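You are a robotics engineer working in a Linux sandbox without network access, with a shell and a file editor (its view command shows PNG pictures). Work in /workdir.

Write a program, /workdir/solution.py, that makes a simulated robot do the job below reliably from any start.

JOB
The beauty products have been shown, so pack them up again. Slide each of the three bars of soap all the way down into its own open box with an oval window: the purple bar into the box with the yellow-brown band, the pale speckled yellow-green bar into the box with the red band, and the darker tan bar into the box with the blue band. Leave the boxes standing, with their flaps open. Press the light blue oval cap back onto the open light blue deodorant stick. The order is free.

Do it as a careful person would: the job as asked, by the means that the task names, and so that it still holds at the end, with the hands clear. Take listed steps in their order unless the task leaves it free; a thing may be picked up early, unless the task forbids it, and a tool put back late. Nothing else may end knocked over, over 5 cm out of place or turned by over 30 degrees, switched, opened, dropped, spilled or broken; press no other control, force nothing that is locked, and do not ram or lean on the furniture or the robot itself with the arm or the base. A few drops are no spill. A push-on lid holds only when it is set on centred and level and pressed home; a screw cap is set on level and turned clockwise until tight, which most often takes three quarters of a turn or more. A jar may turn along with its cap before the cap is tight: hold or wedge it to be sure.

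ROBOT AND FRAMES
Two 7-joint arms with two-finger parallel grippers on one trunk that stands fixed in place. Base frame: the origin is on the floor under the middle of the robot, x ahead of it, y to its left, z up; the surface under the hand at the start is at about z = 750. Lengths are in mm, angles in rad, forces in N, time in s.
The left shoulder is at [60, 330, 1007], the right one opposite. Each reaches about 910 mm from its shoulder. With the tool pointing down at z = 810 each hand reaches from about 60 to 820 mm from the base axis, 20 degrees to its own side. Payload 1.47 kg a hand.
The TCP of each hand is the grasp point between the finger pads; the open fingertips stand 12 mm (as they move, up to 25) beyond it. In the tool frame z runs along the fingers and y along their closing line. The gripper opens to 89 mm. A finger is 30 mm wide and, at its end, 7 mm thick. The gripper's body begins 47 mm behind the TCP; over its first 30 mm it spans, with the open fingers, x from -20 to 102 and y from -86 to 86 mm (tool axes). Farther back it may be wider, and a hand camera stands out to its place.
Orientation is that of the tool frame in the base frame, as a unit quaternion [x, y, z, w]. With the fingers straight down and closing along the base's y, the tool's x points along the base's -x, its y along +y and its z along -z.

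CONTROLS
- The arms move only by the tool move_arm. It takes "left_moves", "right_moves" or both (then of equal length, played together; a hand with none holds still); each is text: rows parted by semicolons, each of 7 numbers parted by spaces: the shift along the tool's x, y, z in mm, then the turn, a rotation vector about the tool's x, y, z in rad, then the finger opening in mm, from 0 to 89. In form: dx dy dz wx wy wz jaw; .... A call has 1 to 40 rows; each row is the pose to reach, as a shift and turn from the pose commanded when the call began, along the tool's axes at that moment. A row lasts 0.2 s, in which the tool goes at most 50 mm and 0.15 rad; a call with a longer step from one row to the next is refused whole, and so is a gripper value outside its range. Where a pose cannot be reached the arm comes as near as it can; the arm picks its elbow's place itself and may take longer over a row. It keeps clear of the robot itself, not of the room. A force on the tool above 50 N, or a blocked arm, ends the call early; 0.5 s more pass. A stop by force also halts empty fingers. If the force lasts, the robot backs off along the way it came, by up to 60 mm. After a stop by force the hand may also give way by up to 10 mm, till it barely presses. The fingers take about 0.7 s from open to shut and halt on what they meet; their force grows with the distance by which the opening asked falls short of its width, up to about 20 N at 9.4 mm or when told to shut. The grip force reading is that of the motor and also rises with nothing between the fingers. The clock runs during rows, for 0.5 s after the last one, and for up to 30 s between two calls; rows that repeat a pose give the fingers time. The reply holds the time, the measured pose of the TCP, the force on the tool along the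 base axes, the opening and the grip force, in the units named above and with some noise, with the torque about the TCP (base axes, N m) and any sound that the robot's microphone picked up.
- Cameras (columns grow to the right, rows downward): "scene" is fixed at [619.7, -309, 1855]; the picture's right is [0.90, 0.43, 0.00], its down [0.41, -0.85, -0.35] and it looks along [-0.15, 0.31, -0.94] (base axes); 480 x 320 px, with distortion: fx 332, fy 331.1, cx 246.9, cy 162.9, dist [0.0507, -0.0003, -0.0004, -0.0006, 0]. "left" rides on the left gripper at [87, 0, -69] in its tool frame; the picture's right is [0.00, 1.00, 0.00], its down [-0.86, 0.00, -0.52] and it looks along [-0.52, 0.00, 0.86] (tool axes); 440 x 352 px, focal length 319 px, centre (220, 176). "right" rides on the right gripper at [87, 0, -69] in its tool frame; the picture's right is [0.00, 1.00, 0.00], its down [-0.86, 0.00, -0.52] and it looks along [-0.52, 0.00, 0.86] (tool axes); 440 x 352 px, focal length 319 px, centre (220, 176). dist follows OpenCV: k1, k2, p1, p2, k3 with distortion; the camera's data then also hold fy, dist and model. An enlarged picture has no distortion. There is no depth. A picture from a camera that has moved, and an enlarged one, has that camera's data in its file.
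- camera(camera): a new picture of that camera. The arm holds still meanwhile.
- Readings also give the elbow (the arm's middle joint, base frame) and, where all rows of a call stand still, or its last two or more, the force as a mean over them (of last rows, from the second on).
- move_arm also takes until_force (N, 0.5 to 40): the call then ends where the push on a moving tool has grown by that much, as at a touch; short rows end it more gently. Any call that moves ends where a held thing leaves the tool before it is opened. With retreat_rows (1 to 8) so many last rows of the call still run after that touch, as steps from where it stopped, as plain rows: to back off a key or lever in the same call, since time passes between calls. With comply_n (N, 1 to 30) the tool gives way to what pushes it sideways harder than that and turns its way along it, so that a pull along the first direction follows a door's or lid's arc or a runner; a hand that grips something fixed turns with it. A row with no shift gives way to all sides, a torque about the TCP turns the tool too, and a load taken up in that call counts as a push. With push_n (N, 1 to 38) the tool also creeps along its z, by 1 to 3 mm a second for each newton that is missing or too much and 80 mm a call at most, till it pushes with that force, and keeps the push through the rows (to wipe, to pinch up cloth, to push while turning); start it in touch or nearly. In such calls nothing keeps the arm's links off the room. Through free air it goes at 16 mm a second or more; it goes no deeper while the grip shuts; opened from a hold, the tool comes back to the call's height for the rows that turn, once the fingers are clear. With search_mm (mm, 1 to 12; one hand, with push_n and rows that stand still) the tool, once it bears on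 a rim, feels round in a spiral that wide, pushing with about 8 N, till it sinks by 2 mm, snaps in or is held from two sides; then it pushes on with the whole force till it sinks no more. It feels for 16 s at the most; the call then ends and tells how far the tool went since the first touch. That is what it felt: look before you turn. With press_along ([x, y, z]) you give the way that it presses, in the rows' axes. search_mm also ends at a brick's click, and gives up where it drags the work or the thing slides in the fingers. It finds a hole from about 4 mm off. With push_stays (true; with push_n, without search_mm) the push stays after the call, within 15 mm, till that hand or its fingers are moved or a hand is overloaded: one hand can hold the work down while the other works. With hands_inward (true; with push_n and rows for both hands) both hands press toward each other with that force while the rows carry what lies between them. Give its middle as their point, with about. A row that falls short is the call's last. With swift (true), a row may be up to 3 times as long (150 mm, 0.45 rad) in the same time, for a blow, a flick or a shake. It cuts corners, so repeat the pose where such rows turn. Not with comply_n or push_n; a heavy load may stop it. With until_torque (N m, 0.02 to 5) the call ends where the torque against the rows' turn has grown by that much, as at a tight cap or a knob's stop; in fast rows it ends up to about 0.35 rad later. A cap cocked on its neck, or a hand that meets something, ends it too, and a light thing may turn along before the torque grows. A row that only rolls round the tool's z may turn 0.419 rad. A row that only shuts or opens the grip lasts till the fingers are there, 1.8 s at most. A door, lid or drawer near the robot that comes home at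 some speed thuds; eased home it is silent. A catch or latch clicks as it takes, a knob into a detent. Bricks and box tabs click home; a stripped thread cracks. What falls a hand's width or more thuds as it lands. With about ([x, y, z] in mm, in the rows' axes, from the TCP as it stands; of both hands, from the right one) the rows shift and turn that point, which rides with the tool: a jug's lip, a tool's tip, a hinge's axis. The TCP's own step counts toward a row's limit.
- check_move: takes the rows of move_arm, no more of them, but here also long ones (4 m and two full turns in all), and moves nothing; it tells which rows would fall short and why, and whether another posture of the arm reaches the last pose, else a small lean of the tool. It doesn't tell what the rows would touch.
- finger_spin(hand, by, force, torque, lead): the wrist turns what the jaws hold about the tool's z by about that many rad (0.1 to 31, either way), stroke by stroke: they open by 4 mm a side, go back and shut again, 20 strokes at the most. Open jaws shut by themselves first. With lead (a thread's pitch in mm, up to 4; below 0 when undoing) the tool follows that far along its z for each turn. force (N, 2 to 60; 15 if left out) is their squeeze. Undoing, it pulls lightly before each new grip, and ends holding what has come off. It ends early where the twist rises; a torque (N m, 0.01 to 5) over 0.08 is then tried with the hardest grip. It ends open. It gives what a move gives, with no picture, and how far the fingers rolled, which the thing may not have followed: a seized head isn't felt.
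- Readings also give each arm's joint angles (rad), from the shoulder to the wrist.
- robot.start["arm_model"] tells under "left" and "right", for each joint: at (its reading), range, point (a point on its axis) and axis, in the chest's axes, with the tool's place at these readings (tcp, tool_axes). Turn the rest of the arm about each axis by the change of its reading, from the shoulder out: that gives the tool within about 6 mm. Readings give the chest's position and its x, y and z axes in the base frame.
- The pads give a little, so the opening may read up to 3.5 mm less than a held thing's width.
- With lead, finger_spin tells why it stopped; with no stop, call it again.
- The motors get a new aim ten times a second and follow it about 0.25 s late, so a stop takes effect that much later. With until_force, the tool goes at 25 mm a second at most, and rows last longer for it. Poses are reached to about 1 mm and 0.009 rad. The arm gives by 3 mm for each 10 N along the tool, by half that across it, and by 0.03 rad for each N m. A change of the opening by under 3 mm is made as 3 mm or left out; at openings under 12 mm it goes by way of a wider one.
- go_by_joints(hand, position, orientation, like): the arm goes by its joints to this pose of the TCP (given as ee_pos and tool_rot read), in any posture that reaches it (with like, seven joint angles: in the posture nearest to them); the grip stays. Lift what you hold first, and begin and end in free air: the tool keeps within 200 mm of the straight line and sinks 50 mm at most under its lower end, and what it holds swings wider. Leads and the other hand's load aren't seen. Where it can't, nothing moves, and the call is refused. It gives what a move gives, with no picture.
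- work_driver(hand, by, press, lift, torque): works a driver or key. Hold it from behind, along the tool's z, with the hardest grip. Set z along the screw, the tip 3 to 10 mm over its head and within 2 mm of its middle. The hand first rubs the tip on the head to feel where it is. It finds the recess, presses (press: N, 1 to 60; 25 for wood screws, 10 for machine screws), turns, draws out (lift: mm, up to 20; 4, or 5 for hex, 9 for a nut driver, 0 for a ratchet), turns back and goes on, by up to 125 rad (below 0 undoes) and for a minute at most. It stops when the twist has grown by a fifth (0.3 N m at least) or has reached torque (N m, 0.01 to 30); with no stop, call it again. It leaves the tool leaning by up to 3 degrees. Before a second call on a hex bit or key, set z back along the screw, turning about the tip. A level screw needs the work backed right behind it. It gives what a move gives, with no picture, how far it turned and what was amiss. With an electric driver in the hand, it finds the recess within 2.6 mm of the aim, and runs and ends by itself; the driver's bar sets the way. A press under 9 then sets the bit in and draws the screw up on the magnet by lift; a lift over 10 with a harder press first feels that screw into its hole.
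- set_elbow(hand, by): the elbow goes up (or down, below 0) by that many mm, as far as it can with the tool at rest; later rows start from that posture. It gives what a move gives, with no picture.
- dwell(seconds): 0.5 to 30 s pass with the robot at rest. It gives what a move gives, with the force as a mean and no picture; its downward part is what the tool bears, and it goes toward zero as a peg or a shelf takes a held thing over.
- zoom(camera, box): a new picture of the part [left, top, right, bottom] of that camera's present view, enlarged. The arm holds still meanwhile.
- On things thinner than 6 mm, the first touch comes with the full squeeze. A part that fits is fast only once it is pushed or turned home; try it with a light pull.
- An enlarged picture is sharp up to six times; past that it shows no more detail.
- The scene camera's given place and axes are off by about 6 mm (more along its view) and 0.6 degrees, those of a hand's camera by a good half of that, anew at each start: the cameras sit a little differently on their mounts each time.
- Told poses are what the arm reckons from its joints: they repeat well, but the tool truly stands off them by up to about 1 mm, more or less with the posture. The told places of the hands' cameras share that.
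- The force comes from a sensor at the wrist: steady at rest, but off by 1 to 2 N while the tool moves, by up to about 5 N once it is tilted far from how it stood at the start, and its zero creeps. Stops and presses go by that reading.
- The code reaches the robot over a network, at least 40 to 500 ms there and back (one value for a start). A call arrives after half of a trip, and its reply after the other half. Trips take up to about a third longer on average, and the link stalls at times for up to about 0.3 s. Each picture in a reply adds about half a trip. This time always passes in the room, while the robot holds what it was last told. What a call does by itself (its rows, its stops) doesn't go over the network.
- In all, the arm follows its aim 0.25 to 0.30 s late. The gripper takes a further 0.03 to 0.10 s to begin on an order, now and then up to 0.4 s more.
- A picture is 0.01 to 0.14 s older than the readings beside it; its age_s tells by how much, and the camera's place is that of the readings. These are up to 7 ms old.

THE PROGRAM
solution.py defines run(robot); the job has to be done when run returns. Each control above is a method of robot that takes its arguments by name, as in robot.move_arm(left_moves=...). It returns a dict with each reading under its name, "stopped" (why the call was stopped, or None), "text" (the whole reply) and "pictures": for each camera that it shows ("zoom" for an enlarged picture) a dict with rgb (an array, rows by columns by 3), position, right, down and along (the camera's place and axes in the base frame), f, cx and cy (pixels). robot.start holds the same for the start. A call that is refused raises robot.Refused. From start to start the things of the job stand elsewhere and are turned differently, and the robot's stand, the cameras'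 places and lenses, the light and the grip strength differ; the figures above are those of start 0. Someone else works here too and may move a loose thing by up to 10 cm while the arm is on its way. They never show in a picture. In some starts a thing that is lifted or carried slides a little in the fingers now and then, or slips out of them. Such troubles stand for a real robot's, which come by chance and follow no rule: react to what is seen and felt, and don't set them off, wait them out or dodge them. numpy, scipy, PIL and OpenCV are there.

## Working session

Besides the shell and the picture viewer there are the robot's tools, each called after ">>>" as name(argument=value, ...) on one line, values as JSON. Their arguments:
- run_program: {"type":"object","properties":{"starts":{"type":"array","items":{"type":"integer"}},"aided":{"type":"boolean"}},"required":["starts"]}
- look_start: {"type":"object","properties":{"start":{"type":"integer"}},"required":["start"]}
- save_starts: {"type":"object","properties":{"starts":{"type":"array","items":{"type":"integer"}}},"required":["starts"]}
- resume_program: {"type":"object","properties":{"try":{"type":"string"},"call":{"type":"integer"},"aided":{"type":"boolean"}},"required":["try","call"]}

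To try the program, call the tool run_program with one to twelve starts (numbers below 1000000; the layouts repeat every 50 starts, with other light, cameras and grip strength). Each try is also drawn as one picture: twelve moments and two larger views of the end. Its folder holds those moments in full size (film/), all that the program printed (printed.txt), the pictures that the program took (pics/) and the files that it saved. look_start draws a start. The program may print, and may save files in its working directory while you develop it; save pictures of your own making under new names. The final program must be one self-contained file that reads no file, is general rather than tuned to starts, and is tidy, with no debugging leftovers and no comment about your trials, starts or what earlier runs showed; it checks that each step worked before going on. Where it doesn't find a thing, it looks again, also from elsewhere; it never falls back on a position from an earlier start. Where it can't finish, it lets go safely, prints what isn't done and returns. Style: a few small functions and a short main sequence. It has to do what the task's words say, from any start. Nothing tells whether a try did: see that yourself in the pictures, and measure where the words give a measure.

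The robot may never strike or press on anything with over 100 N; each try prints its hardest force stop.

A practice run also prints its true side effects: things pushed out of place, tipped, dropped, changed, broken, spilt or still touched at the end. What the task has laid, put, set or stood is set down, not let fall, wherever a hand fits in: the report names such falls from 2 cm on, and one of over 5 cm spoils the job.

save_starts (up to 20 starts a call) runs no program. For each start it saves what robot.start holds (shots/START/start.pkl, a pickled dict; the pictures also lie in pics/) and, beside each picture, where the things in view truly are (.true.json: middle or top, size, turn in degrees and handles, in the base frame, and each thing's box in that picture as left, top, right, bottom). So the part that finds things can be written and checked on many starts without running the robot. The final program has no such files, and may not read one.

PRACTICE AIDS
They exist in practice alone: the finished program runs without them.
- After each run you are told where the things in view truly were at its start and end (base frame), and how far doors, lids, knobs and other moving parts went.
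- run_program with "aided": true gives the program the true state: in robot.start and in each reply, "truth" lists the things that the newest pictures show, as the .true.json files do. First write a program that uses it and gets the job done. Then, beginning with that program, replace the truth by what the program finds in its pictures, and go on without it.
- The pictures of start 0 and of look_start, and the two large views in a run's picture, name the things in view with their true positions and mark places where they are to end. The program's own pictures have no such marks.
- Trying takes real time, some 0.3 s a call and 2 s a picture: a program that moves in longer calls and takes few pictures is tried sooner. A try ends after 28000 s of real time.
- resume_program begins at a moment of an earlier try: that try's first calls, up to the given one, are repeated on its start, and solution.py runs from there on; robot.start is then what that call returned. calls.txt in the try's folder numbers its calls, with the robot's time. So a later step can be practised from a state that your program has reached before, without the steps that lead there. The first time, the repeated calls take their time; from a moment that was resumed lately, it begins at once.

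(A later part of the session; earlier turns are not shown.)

```bash
cd /workdir && ls && wc -l src/*.py
```

```text
pics
runs
shots
solution.py
src
src_v1
start0
tools
view
   95 src/10_head.py
   91 src/20_shapes.py
  205 src/30_vision.py
   43 src/35_table.py
  194 src/40_arm.py
  179 src/50_scene.py
  146 src/60_plan.py
  173 src/70_act.py
 1126 total
```

```bash
cd /workdir && cat src/10_head.py src/20_shapes.py src/30_vision.py src/35_table.py
```

```text
"""Put three bars of soap into their boxes and press the cap onto the deodorant stick.

Things are found by fitting their outlines to the pictures of the hand cameras.
Poses are 4 x 4 matrices; a thing's origin is the middle of its foot. Units: mm, rad.
"""
from collections import Counter, namedtuple
from copy import copy
from dataclasses import dataclass
from functools import cache, cached_property, partial
from itertools import product

import cv2
import numpy as np
from scipy import ndimage
from scipy.optimize import least_squares, linear_sum_assignment
from scipy.spatial import ConvexHull, Delaunay, cKDTree
from scipy.spatial.transform import Rotation

TABLE = 750.0
UP = np.array([0.0, 0.0, 1.0])


class Trouble(Exception):
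    """A step did not work; the message says which."""


def DEBUG(*args):
    pass


# ---------------------------------------------------------------- geometry

def wrap(angle):
    return (angle + np.pi) % (2 * np.pi) - np.pi


def level(angle):
    return np.array([np.cos(angle), np.sin(angle), 0.0])


def frame(shift=(0, 0, 0), turn=(0, 0, 0)):
    pose = np.eye(4)
    pose[:3, :3], pose[:3, 3] = Rotation.from_rotvec(turn).as_matrix(), shift
    return pose


def standing(x, y, yaw, z=TABLE):
    return frame((x, y, z), UP * yaw)


def raised(pose, by):
    return frame(UP * by) @ pose


def turned(pose, turn, about):
    """That pose, turned about a point; turn and point are in its own axes."""
    return pose @ frame(about, turn) @ frame(-np.asarray(about))


def apply(pose, points):
    return points @ pose[:3, :3].T + pose[:3, 3]


def offset(start, end):
    """Shift and rotation vector that lead from one pose to another, in the axes of the first."""
    step = np.linalg.inv(start) @ end
    return np.r_[step[:3, 3], Rotation.from_matrix(step[:3, :3]).as_rotvec()]


def differ(a, b, shift, turn):
    return np.abs(offset(a, b) / np.repeat((shift, turn), 3)).max() > 1


def yaw_of(pose):
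    return np.arctan2(pose[1, 0], pose[0, 0])


def upright(pose):
    return standing(*pose[:2, 3], yaw_of(pose))


def apart(a, b):
    return np.linalg.norm(a[:2, 3] - b[:2, 3])


def block(xs, ys, zs):
    return np.stack(np.meshgrid(xs, ys, zs, indexing="ij"), axis=-1).reshape(-1, 3).astype(float)


def filling(corners, step):
    """Points that fill the block round the corners."""
    spans = zip(corners.min(axis=0), corners.max(axis=0))
    return block(*[np.linspace(low, high, int((high - low) / step) + 2) for low, high in spans])


# ---------------------------------------------------------------- the things

@dataclass(eq=False)
class Shape:
    kind: str
    size: tuple    # length, thickness and height as it stands
    layers: list   # convex parts as corner points; a layer hides those after it
    righted: tuple = None   # if it has toppled: the shape a quarter turn nearer to standing, and its pose in this one

    @property
    def top(self):
        """The middle of its bright upper face; that of a box is its flap."""
        return np.array([0, 30.0, 72.0]) if self.kind == "box" else UP * self.size[2]

    @property
    def parts(self):
        return [part for layer in self.layers for part in layer]

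    @cached_property
    def points(self):
        return np.vstack([filling(part, 6) for part in self.parts])


def ovals(*sections):
    """A stack of rounded ovals, each given as length, thickness and height."""
    ring = np.array([level(a)[:2] for a in np.arange(48) * np.pi / 24])
    ring /= np.linalg.norm(ring, 3, axis=1, keepdims=True)
    return np.vstack([np.c_[ring * (length / 2, thick / 2), np.full(48, z)] for length, thick, z in sections])


def soap_shape(length, thick=25.0, height=56.3, radius=2.5):
    ball = np.delete(block(*[(-1, 0, 1)] * 3), 13, axis=0)
    ball *= radius / np.linalg.norm(ball, axis=1, keepdims=True)
    core = block(*[(radius - side / 2, side / 2 - radius) for side in (length, thick, height)])
    corners = np.vstack([corner + ball[(ball * corner >= 0).all(axis=1)] for corner in core])
    return Shape("soap", (length, thick, height), [[corners + UP * height / 2]])


def box_shape(length, thick=31.3, height=67.3):
    """An open box; its flap stands out on the +y side and ends in a tab that points up."""
    ends, sides = np.array([-length / 2, length / 2]), (-thick / 2, thick / 2)
    fold = block(ends, [thick / 2 + 30.4], [height + 10.4])
    flap = np.vstack([block(ends, [thick / 2], [height]), fold])
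    tab = np.vstack([fold, fold + (0, -2.3, 6.8)]) * (1 - 5 / length, 1, 1)
    rim, body = block(ends, sides, [height]), block(ends, sides, (0, height))
    return Shape("box", (length, thick, height), [[flap, tab], [rim], [body]])


def toppled(shape, axis):
    """The shape as it lies after a quarter turn about that axis."""
    turn = frame(turn=np.multiply(axis, np.pi / 2))
    corners = apply(turn, shape.parts[0])
    low, high = corners.min(axis=0), corners.max(axis=0)
    foot = np.r_[(low + high)[:2] / 2, low[2]]
    return Shape(shape.kind, tuple(high - low), [[corners - foot]], (shape, frame(-foot) @ turn))


@cache
def rests(shape):
    """The ways in which a soap or the cap may come to rest."""
    return [shape, toppled(shape, (1, 0, 0)), toppled(shape, (0, 1, 0))]


CAP = Shape("cap", (57.2, 29.0, 33.6), [[ovals((57.2, 29, 0), (57.2, 29, 31.4), (55.9, 27.7, 32.9), (52.9, 24.6, 33.6))]])
STICK = Shape("stick", (56.6, 28.4, 105.0), [[ovals((56.6, 28.4, 0), (56.6, 28.4, 79.7)),
                                             ovals((50.5, 25.3, 79.7), (50.5, 25.3, 97.5), (45.7, 22.8, 101.3), (25, 10, 105))]])
CAPPED = Shape("stick", (57.2, 29.0, 112.6), [[np.vstack([ovals((56.6, 28.4, 0)), CAP.parts[0] + UP * 79])]])

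# Each thing's shape, and how much redder than the cloth it looks.
THINGS = {
    "yellow-brown box": (box_shape(88.7), 0.15), "red box": (box_shape(86.2), 0.42), "blue box": (box_shape(88.7), -0.15),
    "stick": (STICK, 0.0),
    "purple soap": (soap_shape(81.0), 0.25), "speckled soap": (soap_shape(78.7), -0.04), "tan soap": (soap_shape(81.0), 0.03),
    "cap": (CAP, 0.0),
}
JOBS = {"purple soap": "yellow-brown box", "speckled soap": "red box", "tan soap": "blue box", "cap": "stick"}
SEAT = {"soap": 2.0, "cap": 79.0}      # how high the foot of each is when it is home
MOUTH = {"soap": 66.5, "cap": 104.5}   # and when it first meets the box or the stick


@dataclass(eq=False)
class Thing:
    name: str
    shape: Shape
    pose: np.ndarray

    @property
    def parts(self):
        return [apply(self.pose, part) for part in self.shape.parts]


# ---------------------------------------------------------------- outlines in pictures

class View:
    """A picture from an arm's camera, whose axes are x right, y down and z along the view."""

    def __init__(self, arm, told, rgb=np.zeros((352, 440, 1)), focal=319.0, centre=(220, 176)):
        self.arm, self.told, self.rgb, self.focal, self.centre = arm, told, np.float32(rgb), focal, np.array(centre) - 0.5
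        self.open = np.pad(np.ones(np.subtract(rgb.shape[:2], 6), np.uint8), 3)

    @property
    def pose(self):
        return self.told @ self.arm.camera_error

    def project(self, points):
        local = (points - self.pose[:3, 3]) @ self.pose[:3, :3]
        return self.focal * local[..., :2] / np.maximum(local[..., 2:], 1.0) + self.centre

    def scale(self, point):
        """Pixels for each mm at that point."""
        return self.focal / max((point - self.pose[:3, 3]) @ self.pose[:3, 2], 1.0)

    def shows(self, pixels):
        return sample(self.open, pixels) > 0

    def without(self, hidden):
        """This view without what the given convex parts hide."""
        view = copy(self)
        view.open = self.open.copy()
        for part in hidden:
            if ((part - view.pose[:3, 3]) @ view.pose[:3, 2]).min() > 10:
                hull = cv2.convexHull(view.project(part).round().astype(np.int32))
                cv2.fillConvexPoly(view.open, hull, 0)
                cv2.polylines(view.open, [hull], True, 0, 9)
        return view

    @cached_property
    def edges(self):
        """How steeply the brightness changes to the right and downward, relative to itself."""
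        grey = cv2.GaussianBlur(np.log(self.rgb.mean(axis=2) + 30), (0, 0), 1.2)
        return np.dstack([cv2.Sobel(grey, cv2.CV_32F, *way, scale=1 / 8) for way in ((1, 0), (0, 1))])

    @cached_property
    def cloth(self):
        """Where the picture shows the dark, colourless table cloth."""
        rgb = cv2.GaussianBlur(self.rgb, (0, 0), 1.5)
        light = rgb.max(axis=2)
        dark = light < np.percentile(light, 30)
        tint = rgb / (light[..., None] + 10)
        tint -= np.median(tint[dark], axis=0)
        return np.uint8((light < 2 * np.median(light[dark]) + 30) & (np.ptp(tint, axis=2) < 0.15))


def sample(image, pixels):
    grid = np.float32(pixels).reshape(-1, pixels.shape[-2], 2)
    values = cv2.remap(image, grid, None, cv2.INTER_LINEAR, borderMode=cv2.BORDER_REPLICATE)
    return values.reshape(pixels.shape[:-1] + image.shape[2:])


def outline(shape, pose, view, spacing=2.0):
    """Points on the visible outline of a shape, the outline's normals in the picture, and the share seen."""
    points, normals, walls = [], [], []
    spacing *= view.scale(pose[:3, 3])
    for layer in shape.layers:
        traced = []
        for part in layer:
            part = apply(pose, part)
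            part = part[cv2.convexHull(np.float32(view.project(part)), returnPoints=False).ravel()]
            ring = np.vstack([part, part[0]])
            pixels = view.project(ring)
            step = np.diff(pixels, axis=0)
            length = np.hypot(*step.T) + 1e-9
            normal = step[:, ::-1] * (1, -1) / length[:, None]
            along = np.interp(np.arange(0, length.sum(), spacing), np.r_[0, length.cumsum()], np.arange(len(ring)))
            i, t = along.astype(int) % len(part), (along % 1)[:, None]
            traced.append((ring[i] * (1 - t) + ring[i + 1] * t, normal[i]))
            walls.append((normal, (normal * pixels[1:]).sum(axis=1)))
        for spots, normal in traced:
            beside = view.project(spots) + normal
            free = np.all([(beside @ way.T > bound).any(axis=1) for way, bound in walls], axis=0)
            points.append(spots[free])
            normals.append(normal[free])
    points, normals = np.vstack(points), np.vstack(normals)
    seen = view.shows(view.project(points))
    return points[seen], normals[seen], seen.mean()


def nearest_edges(view, pixels, normals, reach):
    """How far along each normal the best edge lies, in pixels, and how clear it is, from 0 to 1."""
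    steps = np.arange(-np.ceil(reach) - 1.5, np.ceil(reach) + 1.6, 0.5)
    spots = pixels[:, None] + steps[:, None] * normals[:, None]
    colours = sum(sample(view.rgb, spots + k * normals[:, None, ::-1] * (1, -1)) for k in (-1, 0, 1)) / 3
    slope = np.sqrt(((colours[:, 4:] - colours[:, :-4]) ** 2).mean(axis=2))
    contrast = slope / (colours[:, 2:-2].mean(axis=2) + 30)
    peak = (slope[:, 1:-1] >= slope[:, :-2]) & (slope[:, 1:-1] >= slope[:, 2:])
    darker = colours[:, 5:-1].sum(axis=2) < colours[:, 1:-5].sum(axis=2)
    merit = peak * np.sqrt(contrast[:, 1:-1]) * np.exp(-0.5 * (steps[3:-3] / reach) ** 2) * np.where(darker, 1, 0.6)
    row, best = np.arange(len(pixels)), merit.argmax(axis=1) + 1
    left, middle, right = (slope[row, best + k] for k in (-1, 0, 1))
    shift = steps[best + 2] + 0.25 * np.clip((left - right) / (left - 2 * middle + right - 1e-6), -1, 1)
    return shift, peak.any(axis=1) * np.clip(contrast[row, best] / 0.2 - 0.3, 0, 1)


# How far a pose may give in a fit: three shifts and three turns.
FREE = (20, 20, 20, 0.1, 0.1, 0.5)
LOOSELY_ON_TABLE = (50, 50, 1.5, 0.004, 0.004, 1.0)
ON_TABLE = (50, 50, 0.1, 0.001, 0.001, 1.0)
NEARLY_FIXED = (1, 1, 0.1, 0.001, 0.001, 0.01)
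IN_FINGERS = (5, 1, 5, 0.003, 0.05, 0.005)
WIDE, NARROW = (6, 4, 3, 2, 1.5, 1, 1), (2, 1.5, 1.5, 1, 1)   # how far each round of a fit looks for edges
Fit = namedtuple("Fit", "support pose")


def fit(shape, start, view, slack=ON_TABLE, reaches=WIDE, pivot=None):
    """Pull a pose onto the edges in a view. The support is the share of its outline that ends on edges."""
    pivot = raised(frame(start[:3, 3]), shape.size[2]) if pivot is None else pivot
    prior, state, pose = 1 / np.square(slack), np.zeros(6), start
    for reach in reaches:
        points, normals, _ = outline(shape, pose, view)
        if len(points) < 12:
            return Fit(0.0, start)
        scale = view.scale(pose[:3, 3])
        shift, clear = nearest_edges(view, view.project(points), normals, max(reach * scale, 1.5))
        local = apply(np.linalg.inv(view.pose), points)
        push = np.c_[normals, -(normals * local[:, :2]).sum(axis=1) / local[:, 2]] * view.focal / local[:, 2:]
        push = push @ view.pose[:3, :3].T @ pivot[:3, :3]
        slopes = np.c_[push, np.cross(apply(np.linalg.inv(pivot), points) - state[:3], push)]
        weight = clear / (1 + (shift / max(0.5 * reach * scale, 0.7)) ** 2) / max(scale, 1) ** 2
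        state += np.linalg.solve(np.diag(prior) + slopes.T @ (slopes * weight[:, None]),
                                 slopes.T @ (weight * shift) - prior * state)
        pose = pivot @ frame(state[:3], state[3:]) @ np.linalg.inv(pivot) @ start
    return Fit(np.mean(np.sqrt(clear) * (np.abs(shift) < max(0.8 * scale, 0.9))), pose)


def best(fits):
    return max(fits, key=lambda found: found.support, default=Fit(0.0, None))


# ---------------------------------------------------------------- searching the table

GRID = block(np.arange(120, 1080, 4), np.arange(-780, 780, 4), [TABLE]).reshape(240, -1, 3)


def edge_merit(shape, pose, view, shifts):
    """How much of the outline lies on edges, for each shift of the pose."""
    points, normals, seen = outline(shape, pose, view, 6.0)
    if seen < 0.3:
        return np.zeros(len(shifts))
    slope = (sample(view.edges, view.project(points + shifts[:, None])) * normals).sum(axis=2)
    return np.minimum(np.abs(slope) / 0.15, 1).mean(axis=1) * min(seen + 0.3, 1)


def candidates(shape, view, count=4):
    """The best fits of a standing shape anywhere in a view: its top is a bright patch beside a darker one."""
    spots = GRID + UP * shape.top[2]
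    pixels = view.project(spots)
    light = sample(view.rgb.max(axis=2), pixels)
    patch = ndimage.minimum_filter(light, 3) > 1.4 * ndimage.minimum_filter(light, 11) + 30
    spots = spots[patch & view.shows(pixels)]
    cells, found, picks = spots[:, 0] // 120 * 100 + spots[:, 1] // 120, [], []
    yaws = np.arange(0, 2 * np.pi if shape.kind == "box" else np.pi, np.pi / 15)
    for near in (spots[cells == cell] for cell in np.unique(cells)):
        middle = near.mean(axis=0)
        poses = [frame(middle, UP * yaw) @ frame(-shape.top) for yaw in yaws]
        merits = np.array([edge_merit(shape, pose, view, near - middle) for pose in poses])
        found += [(merit.max(), shift, poses[merit.argmax()]) for merit, shift in zip(merits.T, near - middle)]
    for _, shift, pose in sorted(found, key=lambda item: -item[0])[:500]:
        if len(picks) < count and all(apart(frame(shift) @ pose, other) > 15 for other in picks):
            picks.append(frame(shift) @ pose)
    return [fit(shape, pose, view, LOOSELY_ON_TABLE) for pose in picks]


def clutter(views):
    """Points that fill whatever stands on the cloth: the room that no view sees through."""
    def votes(points):
        pixels = [view.project(points) for view in views]
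        return np.sum([[view.shows(at) & (sample(view.cloth, at) == wanted) for wanted in (0, 1)]
                       for view, at in zip(views, pixels)], axis=0)

    solid, clear = votes(GRID)
    labels = ndimage.label(ndimage.binary_opening(clear > solid, iterations=4))[0]
    cloth = np.argwhere(labels == np.bincount(labels[labels > 0]).argmax())
    table = cv2.fillConvexPoly(np.zeros(labels.shape, np.uint8), cv2.convexHull(cloth[:, ::-1].copy()), 1)
    feet, points = ndimage.binary_opening((table > 0) & (2 * solid > clear), iterations=1), []
    for z in range(4, 125, 8):
        solid, clear = votes(GRID + UP * z)
        points.append(GRID[feet & (solid > 3 * clear)] + UP * z)
    return np.vstack(points)


def redness(shape, pose, view):
    """How much redder than the cloth some points of a soap are, or those of a box's end walls and band."""
    eye, points = apply(np.linalg.inv(pose), view.pose[:3, 3]), filling(shape.parts[-1], 6) * 0.8 + UP * 5
    if shape.kind == "box":
        length, thick, height = shape.size
        end = block([np.sign(eye[0]) * length / 2], np.arange(-12, 13, 3), np.arange(8, 60, 3))
        band = block(np.arange(-40, 41, 2), [-thick / 2], height - np.array([4, 8]))
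        points = np.vstack([end[:len(end) * int(abs(eye[0]) > length / 2 + 20)], band[:len(band) * int(eye[1] < -40)]])
    if not len(points):
        return []
    pixels = view.project(apply(pose, points))
    rgb = sample(view.rgb, pixels)
    rgb = rgb[view.shows(pixels) & (rgb.max(axis=1) < 245)]
    return list(np.log((rgb + 1) / np.mean(view.rgb[view.cloth > 0] + 1, axis=0)) @ (1, -1.2, 0.2))


# ---------------------------------------------------------------- what is known of the table

CLEAR = TABLE + 135   # round the job's things, hand and load travel above this
TALL = TABLE + 310    # and above this elsewhere, where tall things may stand


class Scene:
    def __init__(self):
        self.things = {}                   # by name, those that stand on the table at a known pose
        self.clutter = np.zeros((0, 3))    # points that fill everything else
        self.places = []                   # where things have been found
        self.heights = np.full(GRID.shape[:2], TALL)
        self.todo, self.placed = set(JOBS), set()   # a placed item has been let go at its target, but not felt there yet
        self.sweeps, self.unfound, self.mishaps = 0, set(), Counter()

    def add(self, thing):
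        self.things[thing.name] = thing
        self.places.append(thing.pose[:3, 3])
        ground = [place + 130 * level(a) for place in [(60, 150, 0), (60, -150, 0), *self.places] for a in range(44)]
        sides = ConvexHull(np.array(ground)[:, :2]).equations
        self.heights = np.interp((GRID[..., :2] @ sides[:, :2].T + sides[:, 2]).max(axis=2), (0, 60), (CLEAR, TALL))

    def roof(self, points):
        """How high these points have to be for travelling."""
        cells = np.clip((points - GRID[0, 0])[:, :2] // 4, 0, np.subtract(self.heights.shape, 1)).astype(int)
        return self.heights[cells[:, 0], cells[:, 1]]

    def missing(self):
        return ({JOBS[item] for item in self.todo} | self.todo - self.placed) - set(self.things)

    def others(self, *things):
        return [thing for thing in self.things.values() if thing.name not in [t.name for t in things if t]]

    def parts(self, *but):
        return [part for thing in self.others(*but) for part in thing.parts]

    def obstacles(self, *but):
        return cKDTree(np.vstack([self.clutter] + [apply(t.pose, t.shape.points) for t in self.others(*but)]))

    def taken(self, pose):
        return any(apart(pose, thing.pose) < 25 for thing in self.things.values())
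```

```bash
cd /workdir && cat src/40_arm.py src/50_scene.py
```

```text
# ---------------------------------------------------------------- an arm

OPEN = 89.0
MOUNT = frame((87, 0, -69), (0, -0.545, 0)) @ frame(turn=UP * np.pi / 2)   # the camera in the tool frame
PICTURE = np.array([440, 352])
PARKED = (0.7, 400, 0.2)   # bearing, distance and lean


def tool_pose(position, heading, lean):
    """Fingers down, then leant toward the heading, which is the side that the camera is on."""
    return frame(position, UP * heading) @ frame(turn=(0, -lean, 0)) @ frame(turn=(np.pi, 0, 0))


def heading_of(tool):
    return np.arctan2(tool[..., 0, 1], -tool[..., 1, 1])


def fingertip(jaw):
    """How far the fingers reach beyond the TCP: they swing on links of 55 mm."""
    return np.sqrt(55 ** 2 - (jaw / 2 - 9) ** 2) - 30


def fingers(jaw):
    """The two fingers as convex parts in the tool frame."""
    end = fingertip(jaw)
    finger = np.vstack([block((-15, 15), (0, 7), [end]), block((-15, 15), (0, 12), [end - 42])]) + (0, jaw / 2, 0)
    return [finger, finger * (1, -1, 1)]


@cache
def hand(jaw):
    """Points that fill fingers, links, body, camera and wrist, in the tool frame."""
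    blocks = [((-15, 15), (-jaw / 2 - 25, jaw / 2 + 25), (-47, -28)), ((-20, 20), (-jaw / 2 - 41, jaw / 2 + 41), (-77, -47)),
              ((-38, 38), (-55, 55), (-160, -65)), ((-62, -38), (-25, 25), (-122, -85)), ((38, 105), (-18, 18), (-105, -69)),
              ((-40, 40), (-40, 40), (-200, -160)), ((-121, -30), (-45, 45), (-280, -215))]
    return np.vstack([filling(finger, 7) for finger in fingers(jaw)] + [filling(block(*b), 15) for b in blocks])


class Arm:
    def __init__(self, robot, side, scene):
        self.robot, self.side, self.scene, self.sign = robot, side, scene, 1 if side == "left" else -1
        self.shoulder = np.array(robot.start["chest position"]) + (60, 330 * self.sign, 0)
        self.take_in(robot.start)
        self.aim, self.jaw, self.other = self.pose, OPEN, None
        self.camera_error, self.sightings = np.eye(4), []
        self.load, self.bias = None, None   # the thing held, posed in the tool frame, and how far off pictures put it

    def take_in(self, reply):
        self.reply = reply
        self.pose = frame(self.read("ee_pos"), Rotation.from_quat(self.read("tool_rot")).as_rotvec())

    def read(self, name):
        return self.reply[f"{self.side}_{name}"]

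    def bearing(self, tool):
        return np.arctan2(tool[..., 1, 3] - self.shoulder[1], tool[..., 0, 3] - self.shoulder[0])

    def twist(self, tool):
        """About how far the last joint is turned in that pose."""
        return wrap(heading_of(tool) - self.bearing(tool))

    def strain(self, tools):
        """How awkward these tool poses are for the arm; infinite where it cannot take them."""
        along = tools[..., :3, 2]
        flange = tools[..., :3, 3] - 247 * along
        reach = flange - self.shoulder
        axial = (reach * along).sum(axis=-1)
        wrist = np.hypot(axial, np.linalg.norm(reach - axial[..., None] * along, axis=-1) - 76)
        twist, lean = np.abs(self.twist(tools)), np.arccos(np.clip(-along[..., 2], -1, 1))
        gaps = [np.linalg.norm(flange[..., :2] - self.shoulder[:2] * (1, side), axis=-1) for side in (1, -1)]
        free = (flange[..., 0] > 160) & (gaps[0] > 200) & (gaps[1] > 290)
        fine = free & (wrist < 645) & (twist < 2.4) & (lean < 1.42) & (np.abs(tools[..., 2, 1]) < 0.35)
        cost = 0.05 * twist ** 2 * (1 + 3 * lean) + (np.maximum(wrist - 590, 0) / 70) ** 2 + np.maximum(280 - gaps[0], 0) / 150
        return np.where(fine, cost, np.inf)

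    def outpost(self, bearing, distance, lean):
        """A pose high over the table; the bearing counts outward."""
        x, y, _ = self.shoulder + distance * level(bearing * self.sign)
        return tool_pose((x, y, 1220), bearing * self.sign, lean)

    def above(self, tool, points=None):
        """That pose, raised till hand and load, or the given points of the tool, clear what stands on the table."""
        points = apply(tool, np.vstack([hand(self.jaw), *(self.load.parts if self.load else [])]) if points is None else points)
        return raised(tool, max((self.scene.roof(points) - points[:, 2]).max(), 0))

    def between(self, start, goal, count):
        """Evenly spaced poses up to the goal; the hand turns the way that keeps the wrist off its limit."""
        swing = self.twist(goal) - self.twist(start) + wrap(self.bearing(goal) - self.bearing(start))
        tilt = offset(frame(turn=UP * swing) @ start, goal)[3:]
        for t in np.arange(1, count + 1) / count:
            pose = frame(turn=UP * swing * t) @ start @ frame(turn=tilt * t)
            pose[:3, 3] = start[:3, 3] * (1 - t) + goal[:3, 3] * t
            yield pose

    def follow(self, reply, goal):
        """Take in the reply to a move; tells whether the tool got to the goal."""
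        self.take_in(reply)
        arrived = not reply["stopped"] and not differ(goal, self.pose, 8, 0.1)
        self.aim = goal if arrived else self.pose
        if self.load and abs(self.read("gripper_width") + 1 - self.jaw) > 5:
            name, self.load, self.jaw = self.load.name, None, 0
            raise Trouble(f"the {name} has slipped out of the fingers")
        return arrived

    def play(self, poses, **options):
        jaw = 0 if self.load else self.jaw
        rows = ";".join(" ".join(f"{v:.4f}" for v in (*offset(self.aim, pose), jaw)) for pose in poses)
        return self.follow(self.robot.move_arm(**{f"{self.side}_moves": rows}, **options), poses[-1])

    def move(self, *goals, stride=40.0, **options):
        """Go straight through the goals; tells whether the tool got to the last one."""
        poses = []
        for start, goal in zip([self.aim, *goals], goals):
            step = offset(start, goal)
            count = int(max(np.linalg.norm(step[:3]) / stride, np.linalg.norm(step[3:]) / min(stride / 45, 0.12)) + 0.99)
            poses += [start @ frame(step[:3] * t, step[3:] * t) for t in np.arange(1, count + 1) / max(count, 1)]
        return all(self.play(poses[i:i + 40], **options) for i in range(0, len(poses), 40))

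    def creep(self, *goals, **options):
        """A move that makes up for how far the tool now stands off its aim."""
        return self.move(*[self.aim @ np.linalg.inv(self.pose) @ goal for goal in goals], **options)

    def hop(self, goal):
        """Go by the joints, into a posture with the elbow up; a pose that is refused is left out."""
        like = [-self.sign * self.bearing(goal), 0.3, 0, 1.5, 0, 1, self.sign * self.twist(goal)]
        try:
            reply = self.robot.go_by_joints(hand=self.side, position=goal[:3, 3].tolist(), like=[float(q) for q in like],
                                            orientation=Rotation.from_matrix(goal[:3, :3]).as_quat().tolist())
        except self.robot.Refused as e:
            DEBUG("refused", goal[:3, 3], str(e)[:150])
            return
        if not self.follow(reply, goal):
            raise Trouble(f"the {self.side} arm was stopped on its way")

    def go(self, goal):
        """Go up, across and down to the goal; a long way across is done in hops that keep close to the line."""
        start, end = self.above(self.aim), self.above(goal)
        if differ(start, end, 130, 0.45) and self.move(start):
            length = np.linalg.norm((end - start)[:3, 3]) / (160 if self.load else 300)
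            for pose in self.between(start, end, int(max(length, np.linalg.norm((end - start)[:3, 2]) / 0.5)) + 1):
                self.hop(self.above(pose))
        if differ(self.above(self.aim), end, 200, 1.0) or not self.move(self.above(self.aim), end, goal):
            raise Trouble(f"the {self.side} arm did not get where it was sent")

    def travel(self, goal):
        """Go to the goal, with the other arm out of the way."""
        self.other.park()
        self.go(goal)

    def park(self):
        self.go(self.outpost(*PARKED))

    def set_jaw(self, jaw):
        self.jaw, self.load = jaw, None
        self.play([self.aim])

    def cover(self, tool=None):
        """The parts that ride in front of the camera."""
        tool = self.pose if tool is None else tool
        return [apply(tool, part) for part in fingers(self.jaw) + (self.load.parts if self.load else [])]

    def look(self, points=None):
        """A picture from the hand's camera, enlarged round the given points."""
        if points is None:
            picture = self.robot.camera(camera=self.side)["pictures"][self.side]
        else:
            pixels = np.clip(View(self, self.pose @ MOUNT).project(points), 0, PICTURE)
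            half = np.clip(((np.ptp(pixels, axis=0) / 2 + 25) / PICTURE).max(), 0.1, 0.5) * PICTURE
            middle = np.clip((pixels.min(axis=0) + pixels.max(axis=0)) / 2, half, PICTURE - half)
            box = [int(v) for v in np.r_[middle - half, middle + half].round()]
            picture = self.robot.zoom(camera=self.side, box=box)["pictures"]["zoom"]
        axes = np.column_stack([picture[key] for key in ("right", "down", "along")])
        camera = frame(picture["position"], Rotation.from_matrix(axes).as_rotvec())
        self.pose = camera @ np.linalg.inv(MOUNT)
        return View(self, camera, picture["rgb"], picture["f"], (picture["cx"], picture["cy"]))

    def calibrate(self, thing, sightings):
        """Find how the camera sits on its mount: a thing must stand on the table, and in one place in all its views."""
        def misfits(error):
            rows = [error / (4, 4, 4, 0.006, 0.006, 0.006)]
            for middle, group in self.sightings:
                poses = [told @ frame(error[:3], error[3:]) @ seen @ frame(middle) for told, seen in group]
                mean = np.mean(poses, axis=0)
                true = standing(*mean[:2, 3], yaw_of(mean)) @ frame(middle)
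                for pose, (told, _) in zip(poses, group):
                    rows += [(pose - true)[:3, 3] @ told[:3, :3] / (0.6, 0.6, 1.5), offset(true, pose)[3:] / 0.01]
            return np.concatenate(rows)

        self.sightings.append((UP * thing.shape.size[2] * 0.7, sightings))
        error = least_squares(misfits, np.zeros(6), loss="soft_l1", x_scale="jac").x
        self.camera_error = frame(error[:3], error[3:])
        DEBUG("calibrate", self.side, error * (1, 1, 1, 57, 57, 57))


# ---------------------------------------------------------------- finding the things

SWEEPS = [[(-0.8, 450, 0.45), (-0.45, 700, 0.6), (0.15, 700, 0.6), (0.1, 430, 0.35)],
          [(-0.4, 480, 0.1), (-0.7, 620, 0.6), (-0.15, 620, 0.75), (0.4, 560, 0.45)]]


def best_vantage(arm, thing, tools, liking):
    """Of some tool poses the one that shows the thing best."""
    merits = liking - 0.3 * arm.strain(np.array(tools))
    for i in np.flatnonzero(np.isfinite(merits)):
        view = View(arm, tools[i] @ MOUNT).without(arm.cover(tools[i]) + arm.scene.parts(thing))
        merits[i] += outline(thing.shape, thing.pose, view, 6.0)[2]
    if not np.isfinite(merits.max()):
        raise Trouble(f"the {thing.name} is out of the {arm.side} hand's reach")
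    return tools[merits.argmax()]


def look_at(arm, thing):
    """A close view of the thing, without what hides it."""
    return arm.look(np.vstack(thing.parts)).without(arm.cover() + arm.scene.parts(thing))


def slant_views(arm, thing):
    """Tool poses, above all tall things, from which the camera looks down on the thing at a slant."""
    middle = apply(thing.pose, UP * thing.shape.size[2] / 2)
    for turn, (lean, slant) in product(np.arange(-2, 2.1, 0.4), [(0.05, -0.5), (0.7, 0.45), (1.0, 0.7)]):
        heading = arm.bearing(thing.pose) + turn
        tool = tool_pose((0, 0, TALL + 30), heading, lean)
        eye = (tool @ MOUNT)[:3, 3]
        shift = middle - eye - level(heading) * (eye[2] - middle[2]) * np.tan(slant)
        yield frame(shift * (1, 1, 0)) @ tool


def inspect(arms, thing, overviews):
    """Look closely at a thing from two sides; gives each view with the pose seen in it, or none if it isn't there."""
    choices = [(arm, np.array(list(slant_views(arm, thing)))) for arm in arms]
    arm, tools = max(choices, key=lambda choice: np.isfinite(choice[0].strain(choice[1])).sum())
    looks, liking = [], np.zeros(len(tools))
    for _ in range(2):
        try:
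            arm.travel(best_vantage(arm, thing, tools, liking))
        except Trouble:
            return []
        view = look_at(arm, thing)
        guess = best([fit(thing.shape, thing.pose, view, LOOSELY_ON_TABLE)] + candidates(thing.shape, view, 3))
        found = fit(thing.shape, guess.pose, view, FREE)
        DEBUG("inspect", arm, thing, view, found)
        if found.support < 0.7 or (looks and apart(thing.pose, found.pose) > 25):
            return []
        thing.pose = upright(found.pose)
        looks.append((view, found.pose))
        overviews.append(arm.look().without(arm.cover()))
        liking = 0.5 * np.abs(np.sin(0.8 * wrap(heading_of(tools) - heading_of(arm.pose))))
    return looks


def guesses(shapes, views):
    """Things of these shapes that may stand on the table, the best supported first."""
    rated = []
    for shape in shapes:
        fits = sorted((found for view in views for found in candidates(shape, view)), key=lambda found: -found.support)
        for found in fits[:20]:
            near = [view for view in views if outline(shape, found.pose, view)[2] > 0.7]
            supports = sorted((fit(shape, found.pose, view, LOOSELY_ON_TABLE).support for view in near), reverse=True)
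            rated.append((np.mean((supports + [0.7, 0.0])[:2]), Thing(f"thing {len(rated)}", shape, upright(found.pose))))
    return [thing for support, thing in sorted(rated, key=lambda item: -item[0]) if support > 0.55]


Match = namedtuple("Match", "misfit thing arm sightings")


def likeness(thing, looks):
    """How badly a named thing matches what these looks show."""
    fits = [(view, fit(thing.shape, pose, view, FREE)) for view, pose in looks]
    tints = np.array([tint for view, found in fits for tint in redness(thing.shape, found.pose, view)] or [0.0])
    if thing.shape.kind == "box":
        tints = tints[np.abs(tints) >= np.median(np.abs(tints))]
    support = np.mean([found.support for _, found in fits])
    DEBUG("tint", thing.name, round(np.median(tints), 2), len(tints), round(support, 2))
    sightings = [(view.told, np.linalg.inv(view.pose) @ found.pose) for view, found in fits]
    return Match(((np.median(tints) - THINGS[thing.name][1]) / 0.05) ** 2 - support / 0.05, thing, looks[0][0].arm, sightings)


def find(arms, scene, names, views, overviews):
    """Find the named things, which are of one kind, and tell them apart by their colour and length."""
    shapes = {name: rests(THINGS[name][0]) if name in JOBS and scene.sweeps > 1 else [THINGS[name][0]] for name in names}
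    found, tried = [], []
    for thing in guesses(shapes[names[0]], views):
        repeated = any(shape is thing.shape and apart(pose, thing.pose) < 25 for shape, pose in tried)
        if len(found) < len(names) and len(tried) < 10 and not repeated and not scene.taken(thing.pose):
            tried.append((thing.shape, thing.pose))
            looks = inspect(arms, thing, overviews)
            if looks and not scene.taken(thing.pose):
                scene.things[thing.name] = thing
                rest = shapes[names[0]].index(thing.shape)
                found.append((thing, [likeness(Thing(name, shapes[name][rest], thing.pose), looks) for name in names]))
    misfits = np.reshape([match.misfit for _, matches in found for match in matches], (-1, len(names)))
    chosen = [found[i][1][j] for i, j in zip(*linear_sum_assignment(misfits))]
    for thing, _ in found:
        del scene.things[thing.name]
    for _, thing, arm, sightings in chosen:
        arm.calibrate(thing, sightings)
    for _, thing, arm, sightings in chosen:
        thing.pose = upright(np.mean([told @ arm.camera_error @ seen for told, seen in sightings], axis=0))
        scene.add(thing)
        DEBUG("found", thing)


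def survey(arms, scene):
    """Sweep the table with both hand cameras, find all things of the kinds that are missed, and map the rest."""
    views, overviews = [], []
    scene.sweeps += 1
    for arm in arms:
        arm.set_jaw(OPEN)
        for post in SWEEPS[(scene.sweeps - 1) % 2]:
            arm.travel(arm.outpost(*post))
            views.append(arm.look().without(arm.cover()))
    for kind in ("box", "stick", "soap", "cap"):
        names = [name for name in THINGS if THINGS[name][0].kind == kind and (name not in JOBS or name in scene.todo - scene.placed)]
        if scene.missing() & set(names):
            scene.things = {name: thing for name, thing in scene.things.items() if name not in names}
            find(arms, scene, names, views, overviews)
    scene.clutter = clutter([view.without(scene.parts()) for view in views + overviews])
    scene.unfound = scene.missing()


def locate(arm, thing, tool):
    """Measure a thing's pose anew from near that tool pose, and follow the thing if it has been moved."""
    offsets, start = block((-150, -100, -50, 0, 50), (-60, 0, 60), [0]), thing.pose
    for _ in range(3):
        near = frame((thing.pose - start)[:3, 3]) @ tool
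        tools = [arm.above(frame(apply(frame(turn=UP * heading_of(near)), shift)) @ near) for shift in offsets]
        liking = -np.linalg.norm(np.array(tools)[:, :3, 3] - arm.above(near)[:3, 3], axis=1) / 700
        arm.travel(best_vantage(arm, thing, tools, liking))
        if arm.load:
            check_load(arm)
        view = look_at(arm, thing)
        found = fit(thing.shape, thing.pose, view, LOOSELY_ON_TABLE)
        DEBUG("locate", arm, thing, view, found)
        if found.support > 0.65:
            thing.pose = upright(fit(thing.shape, upright(found.pose), view, ON_TABLE, NARROW).pose)
            DEBUG("located", thing)
            return
        found = best(candidates(thing.shape, arm.look().without(arm.cover() + arm.scene.parts(thing))))
        if found.support < 0.7:
            break
        thing.pose = upright(found.pose)
    del arm.scene.things[thing.name]
    raise Trouble(f"the {thing.name} is not where it was")


def still_there(arm, thing):
    """Check from where the hand is that a thing has not been moved, as far as it can be seen."""
    view = look_at(arm, thing)
    if outline(thing.shape, thing.pose, view)[2] < 0.1:
        return True
    found = fit(thing.shape, thing.pose, view, NEARLY_FIXED, NARROW)
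    DEBUG("check", arm, thing, view, found)
    return found.support > 0.45


def check_load(arm):
    """See how the load sits in the fingers. The first look tells the pictures' bias, later ones whether it has slid."""
    shape = arm.load.shape
    view = arm.look(apply(arm.pose, np.vstack(arm.load.parts)))
    pads, start = arm.pose @ frame(UP * 12), arm.pose @ arm.load.pose @ (np.eye(4) if arm.bias is None else arm.bias)
    held = fit(shape, start, view, IN_FINGERS, NARROW, pads)
    if held.support < 0.75:
        slips = [frame((x, 0, z), (0, turn, 0)) for x, z, turn in block((-10, 0, 10), (0, 8), (-0.5, -0.25, 0, 0.25, 0.5))]
        fits = [fit(shape, pads @ slip @ np.linalg.inv(pads) @ start, view, IN_FINGERS, WIDE, pads) for slip in slips]
        held = max([held] + fits, key=lambda found: found.support - 0.3 * abs(offset(start, found.pose)[3:]).max())
    DEBUG("held", arm, view, held, start)
    if arm.bias is None:
        arm.bias = np.eye(4) if differ(start, held.pose, 6, 0.08) else np.linalg.inv(start) @ held.pose
    elif held.support > 0.6 and differ(start, held.pose, 1.5, 0.04):
        arm.load.pose = np.linalg.inv(arm.pose) @ held.pose @ np.linalg.inv(arm.bias)
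        DEBUG("slid", arm)
```

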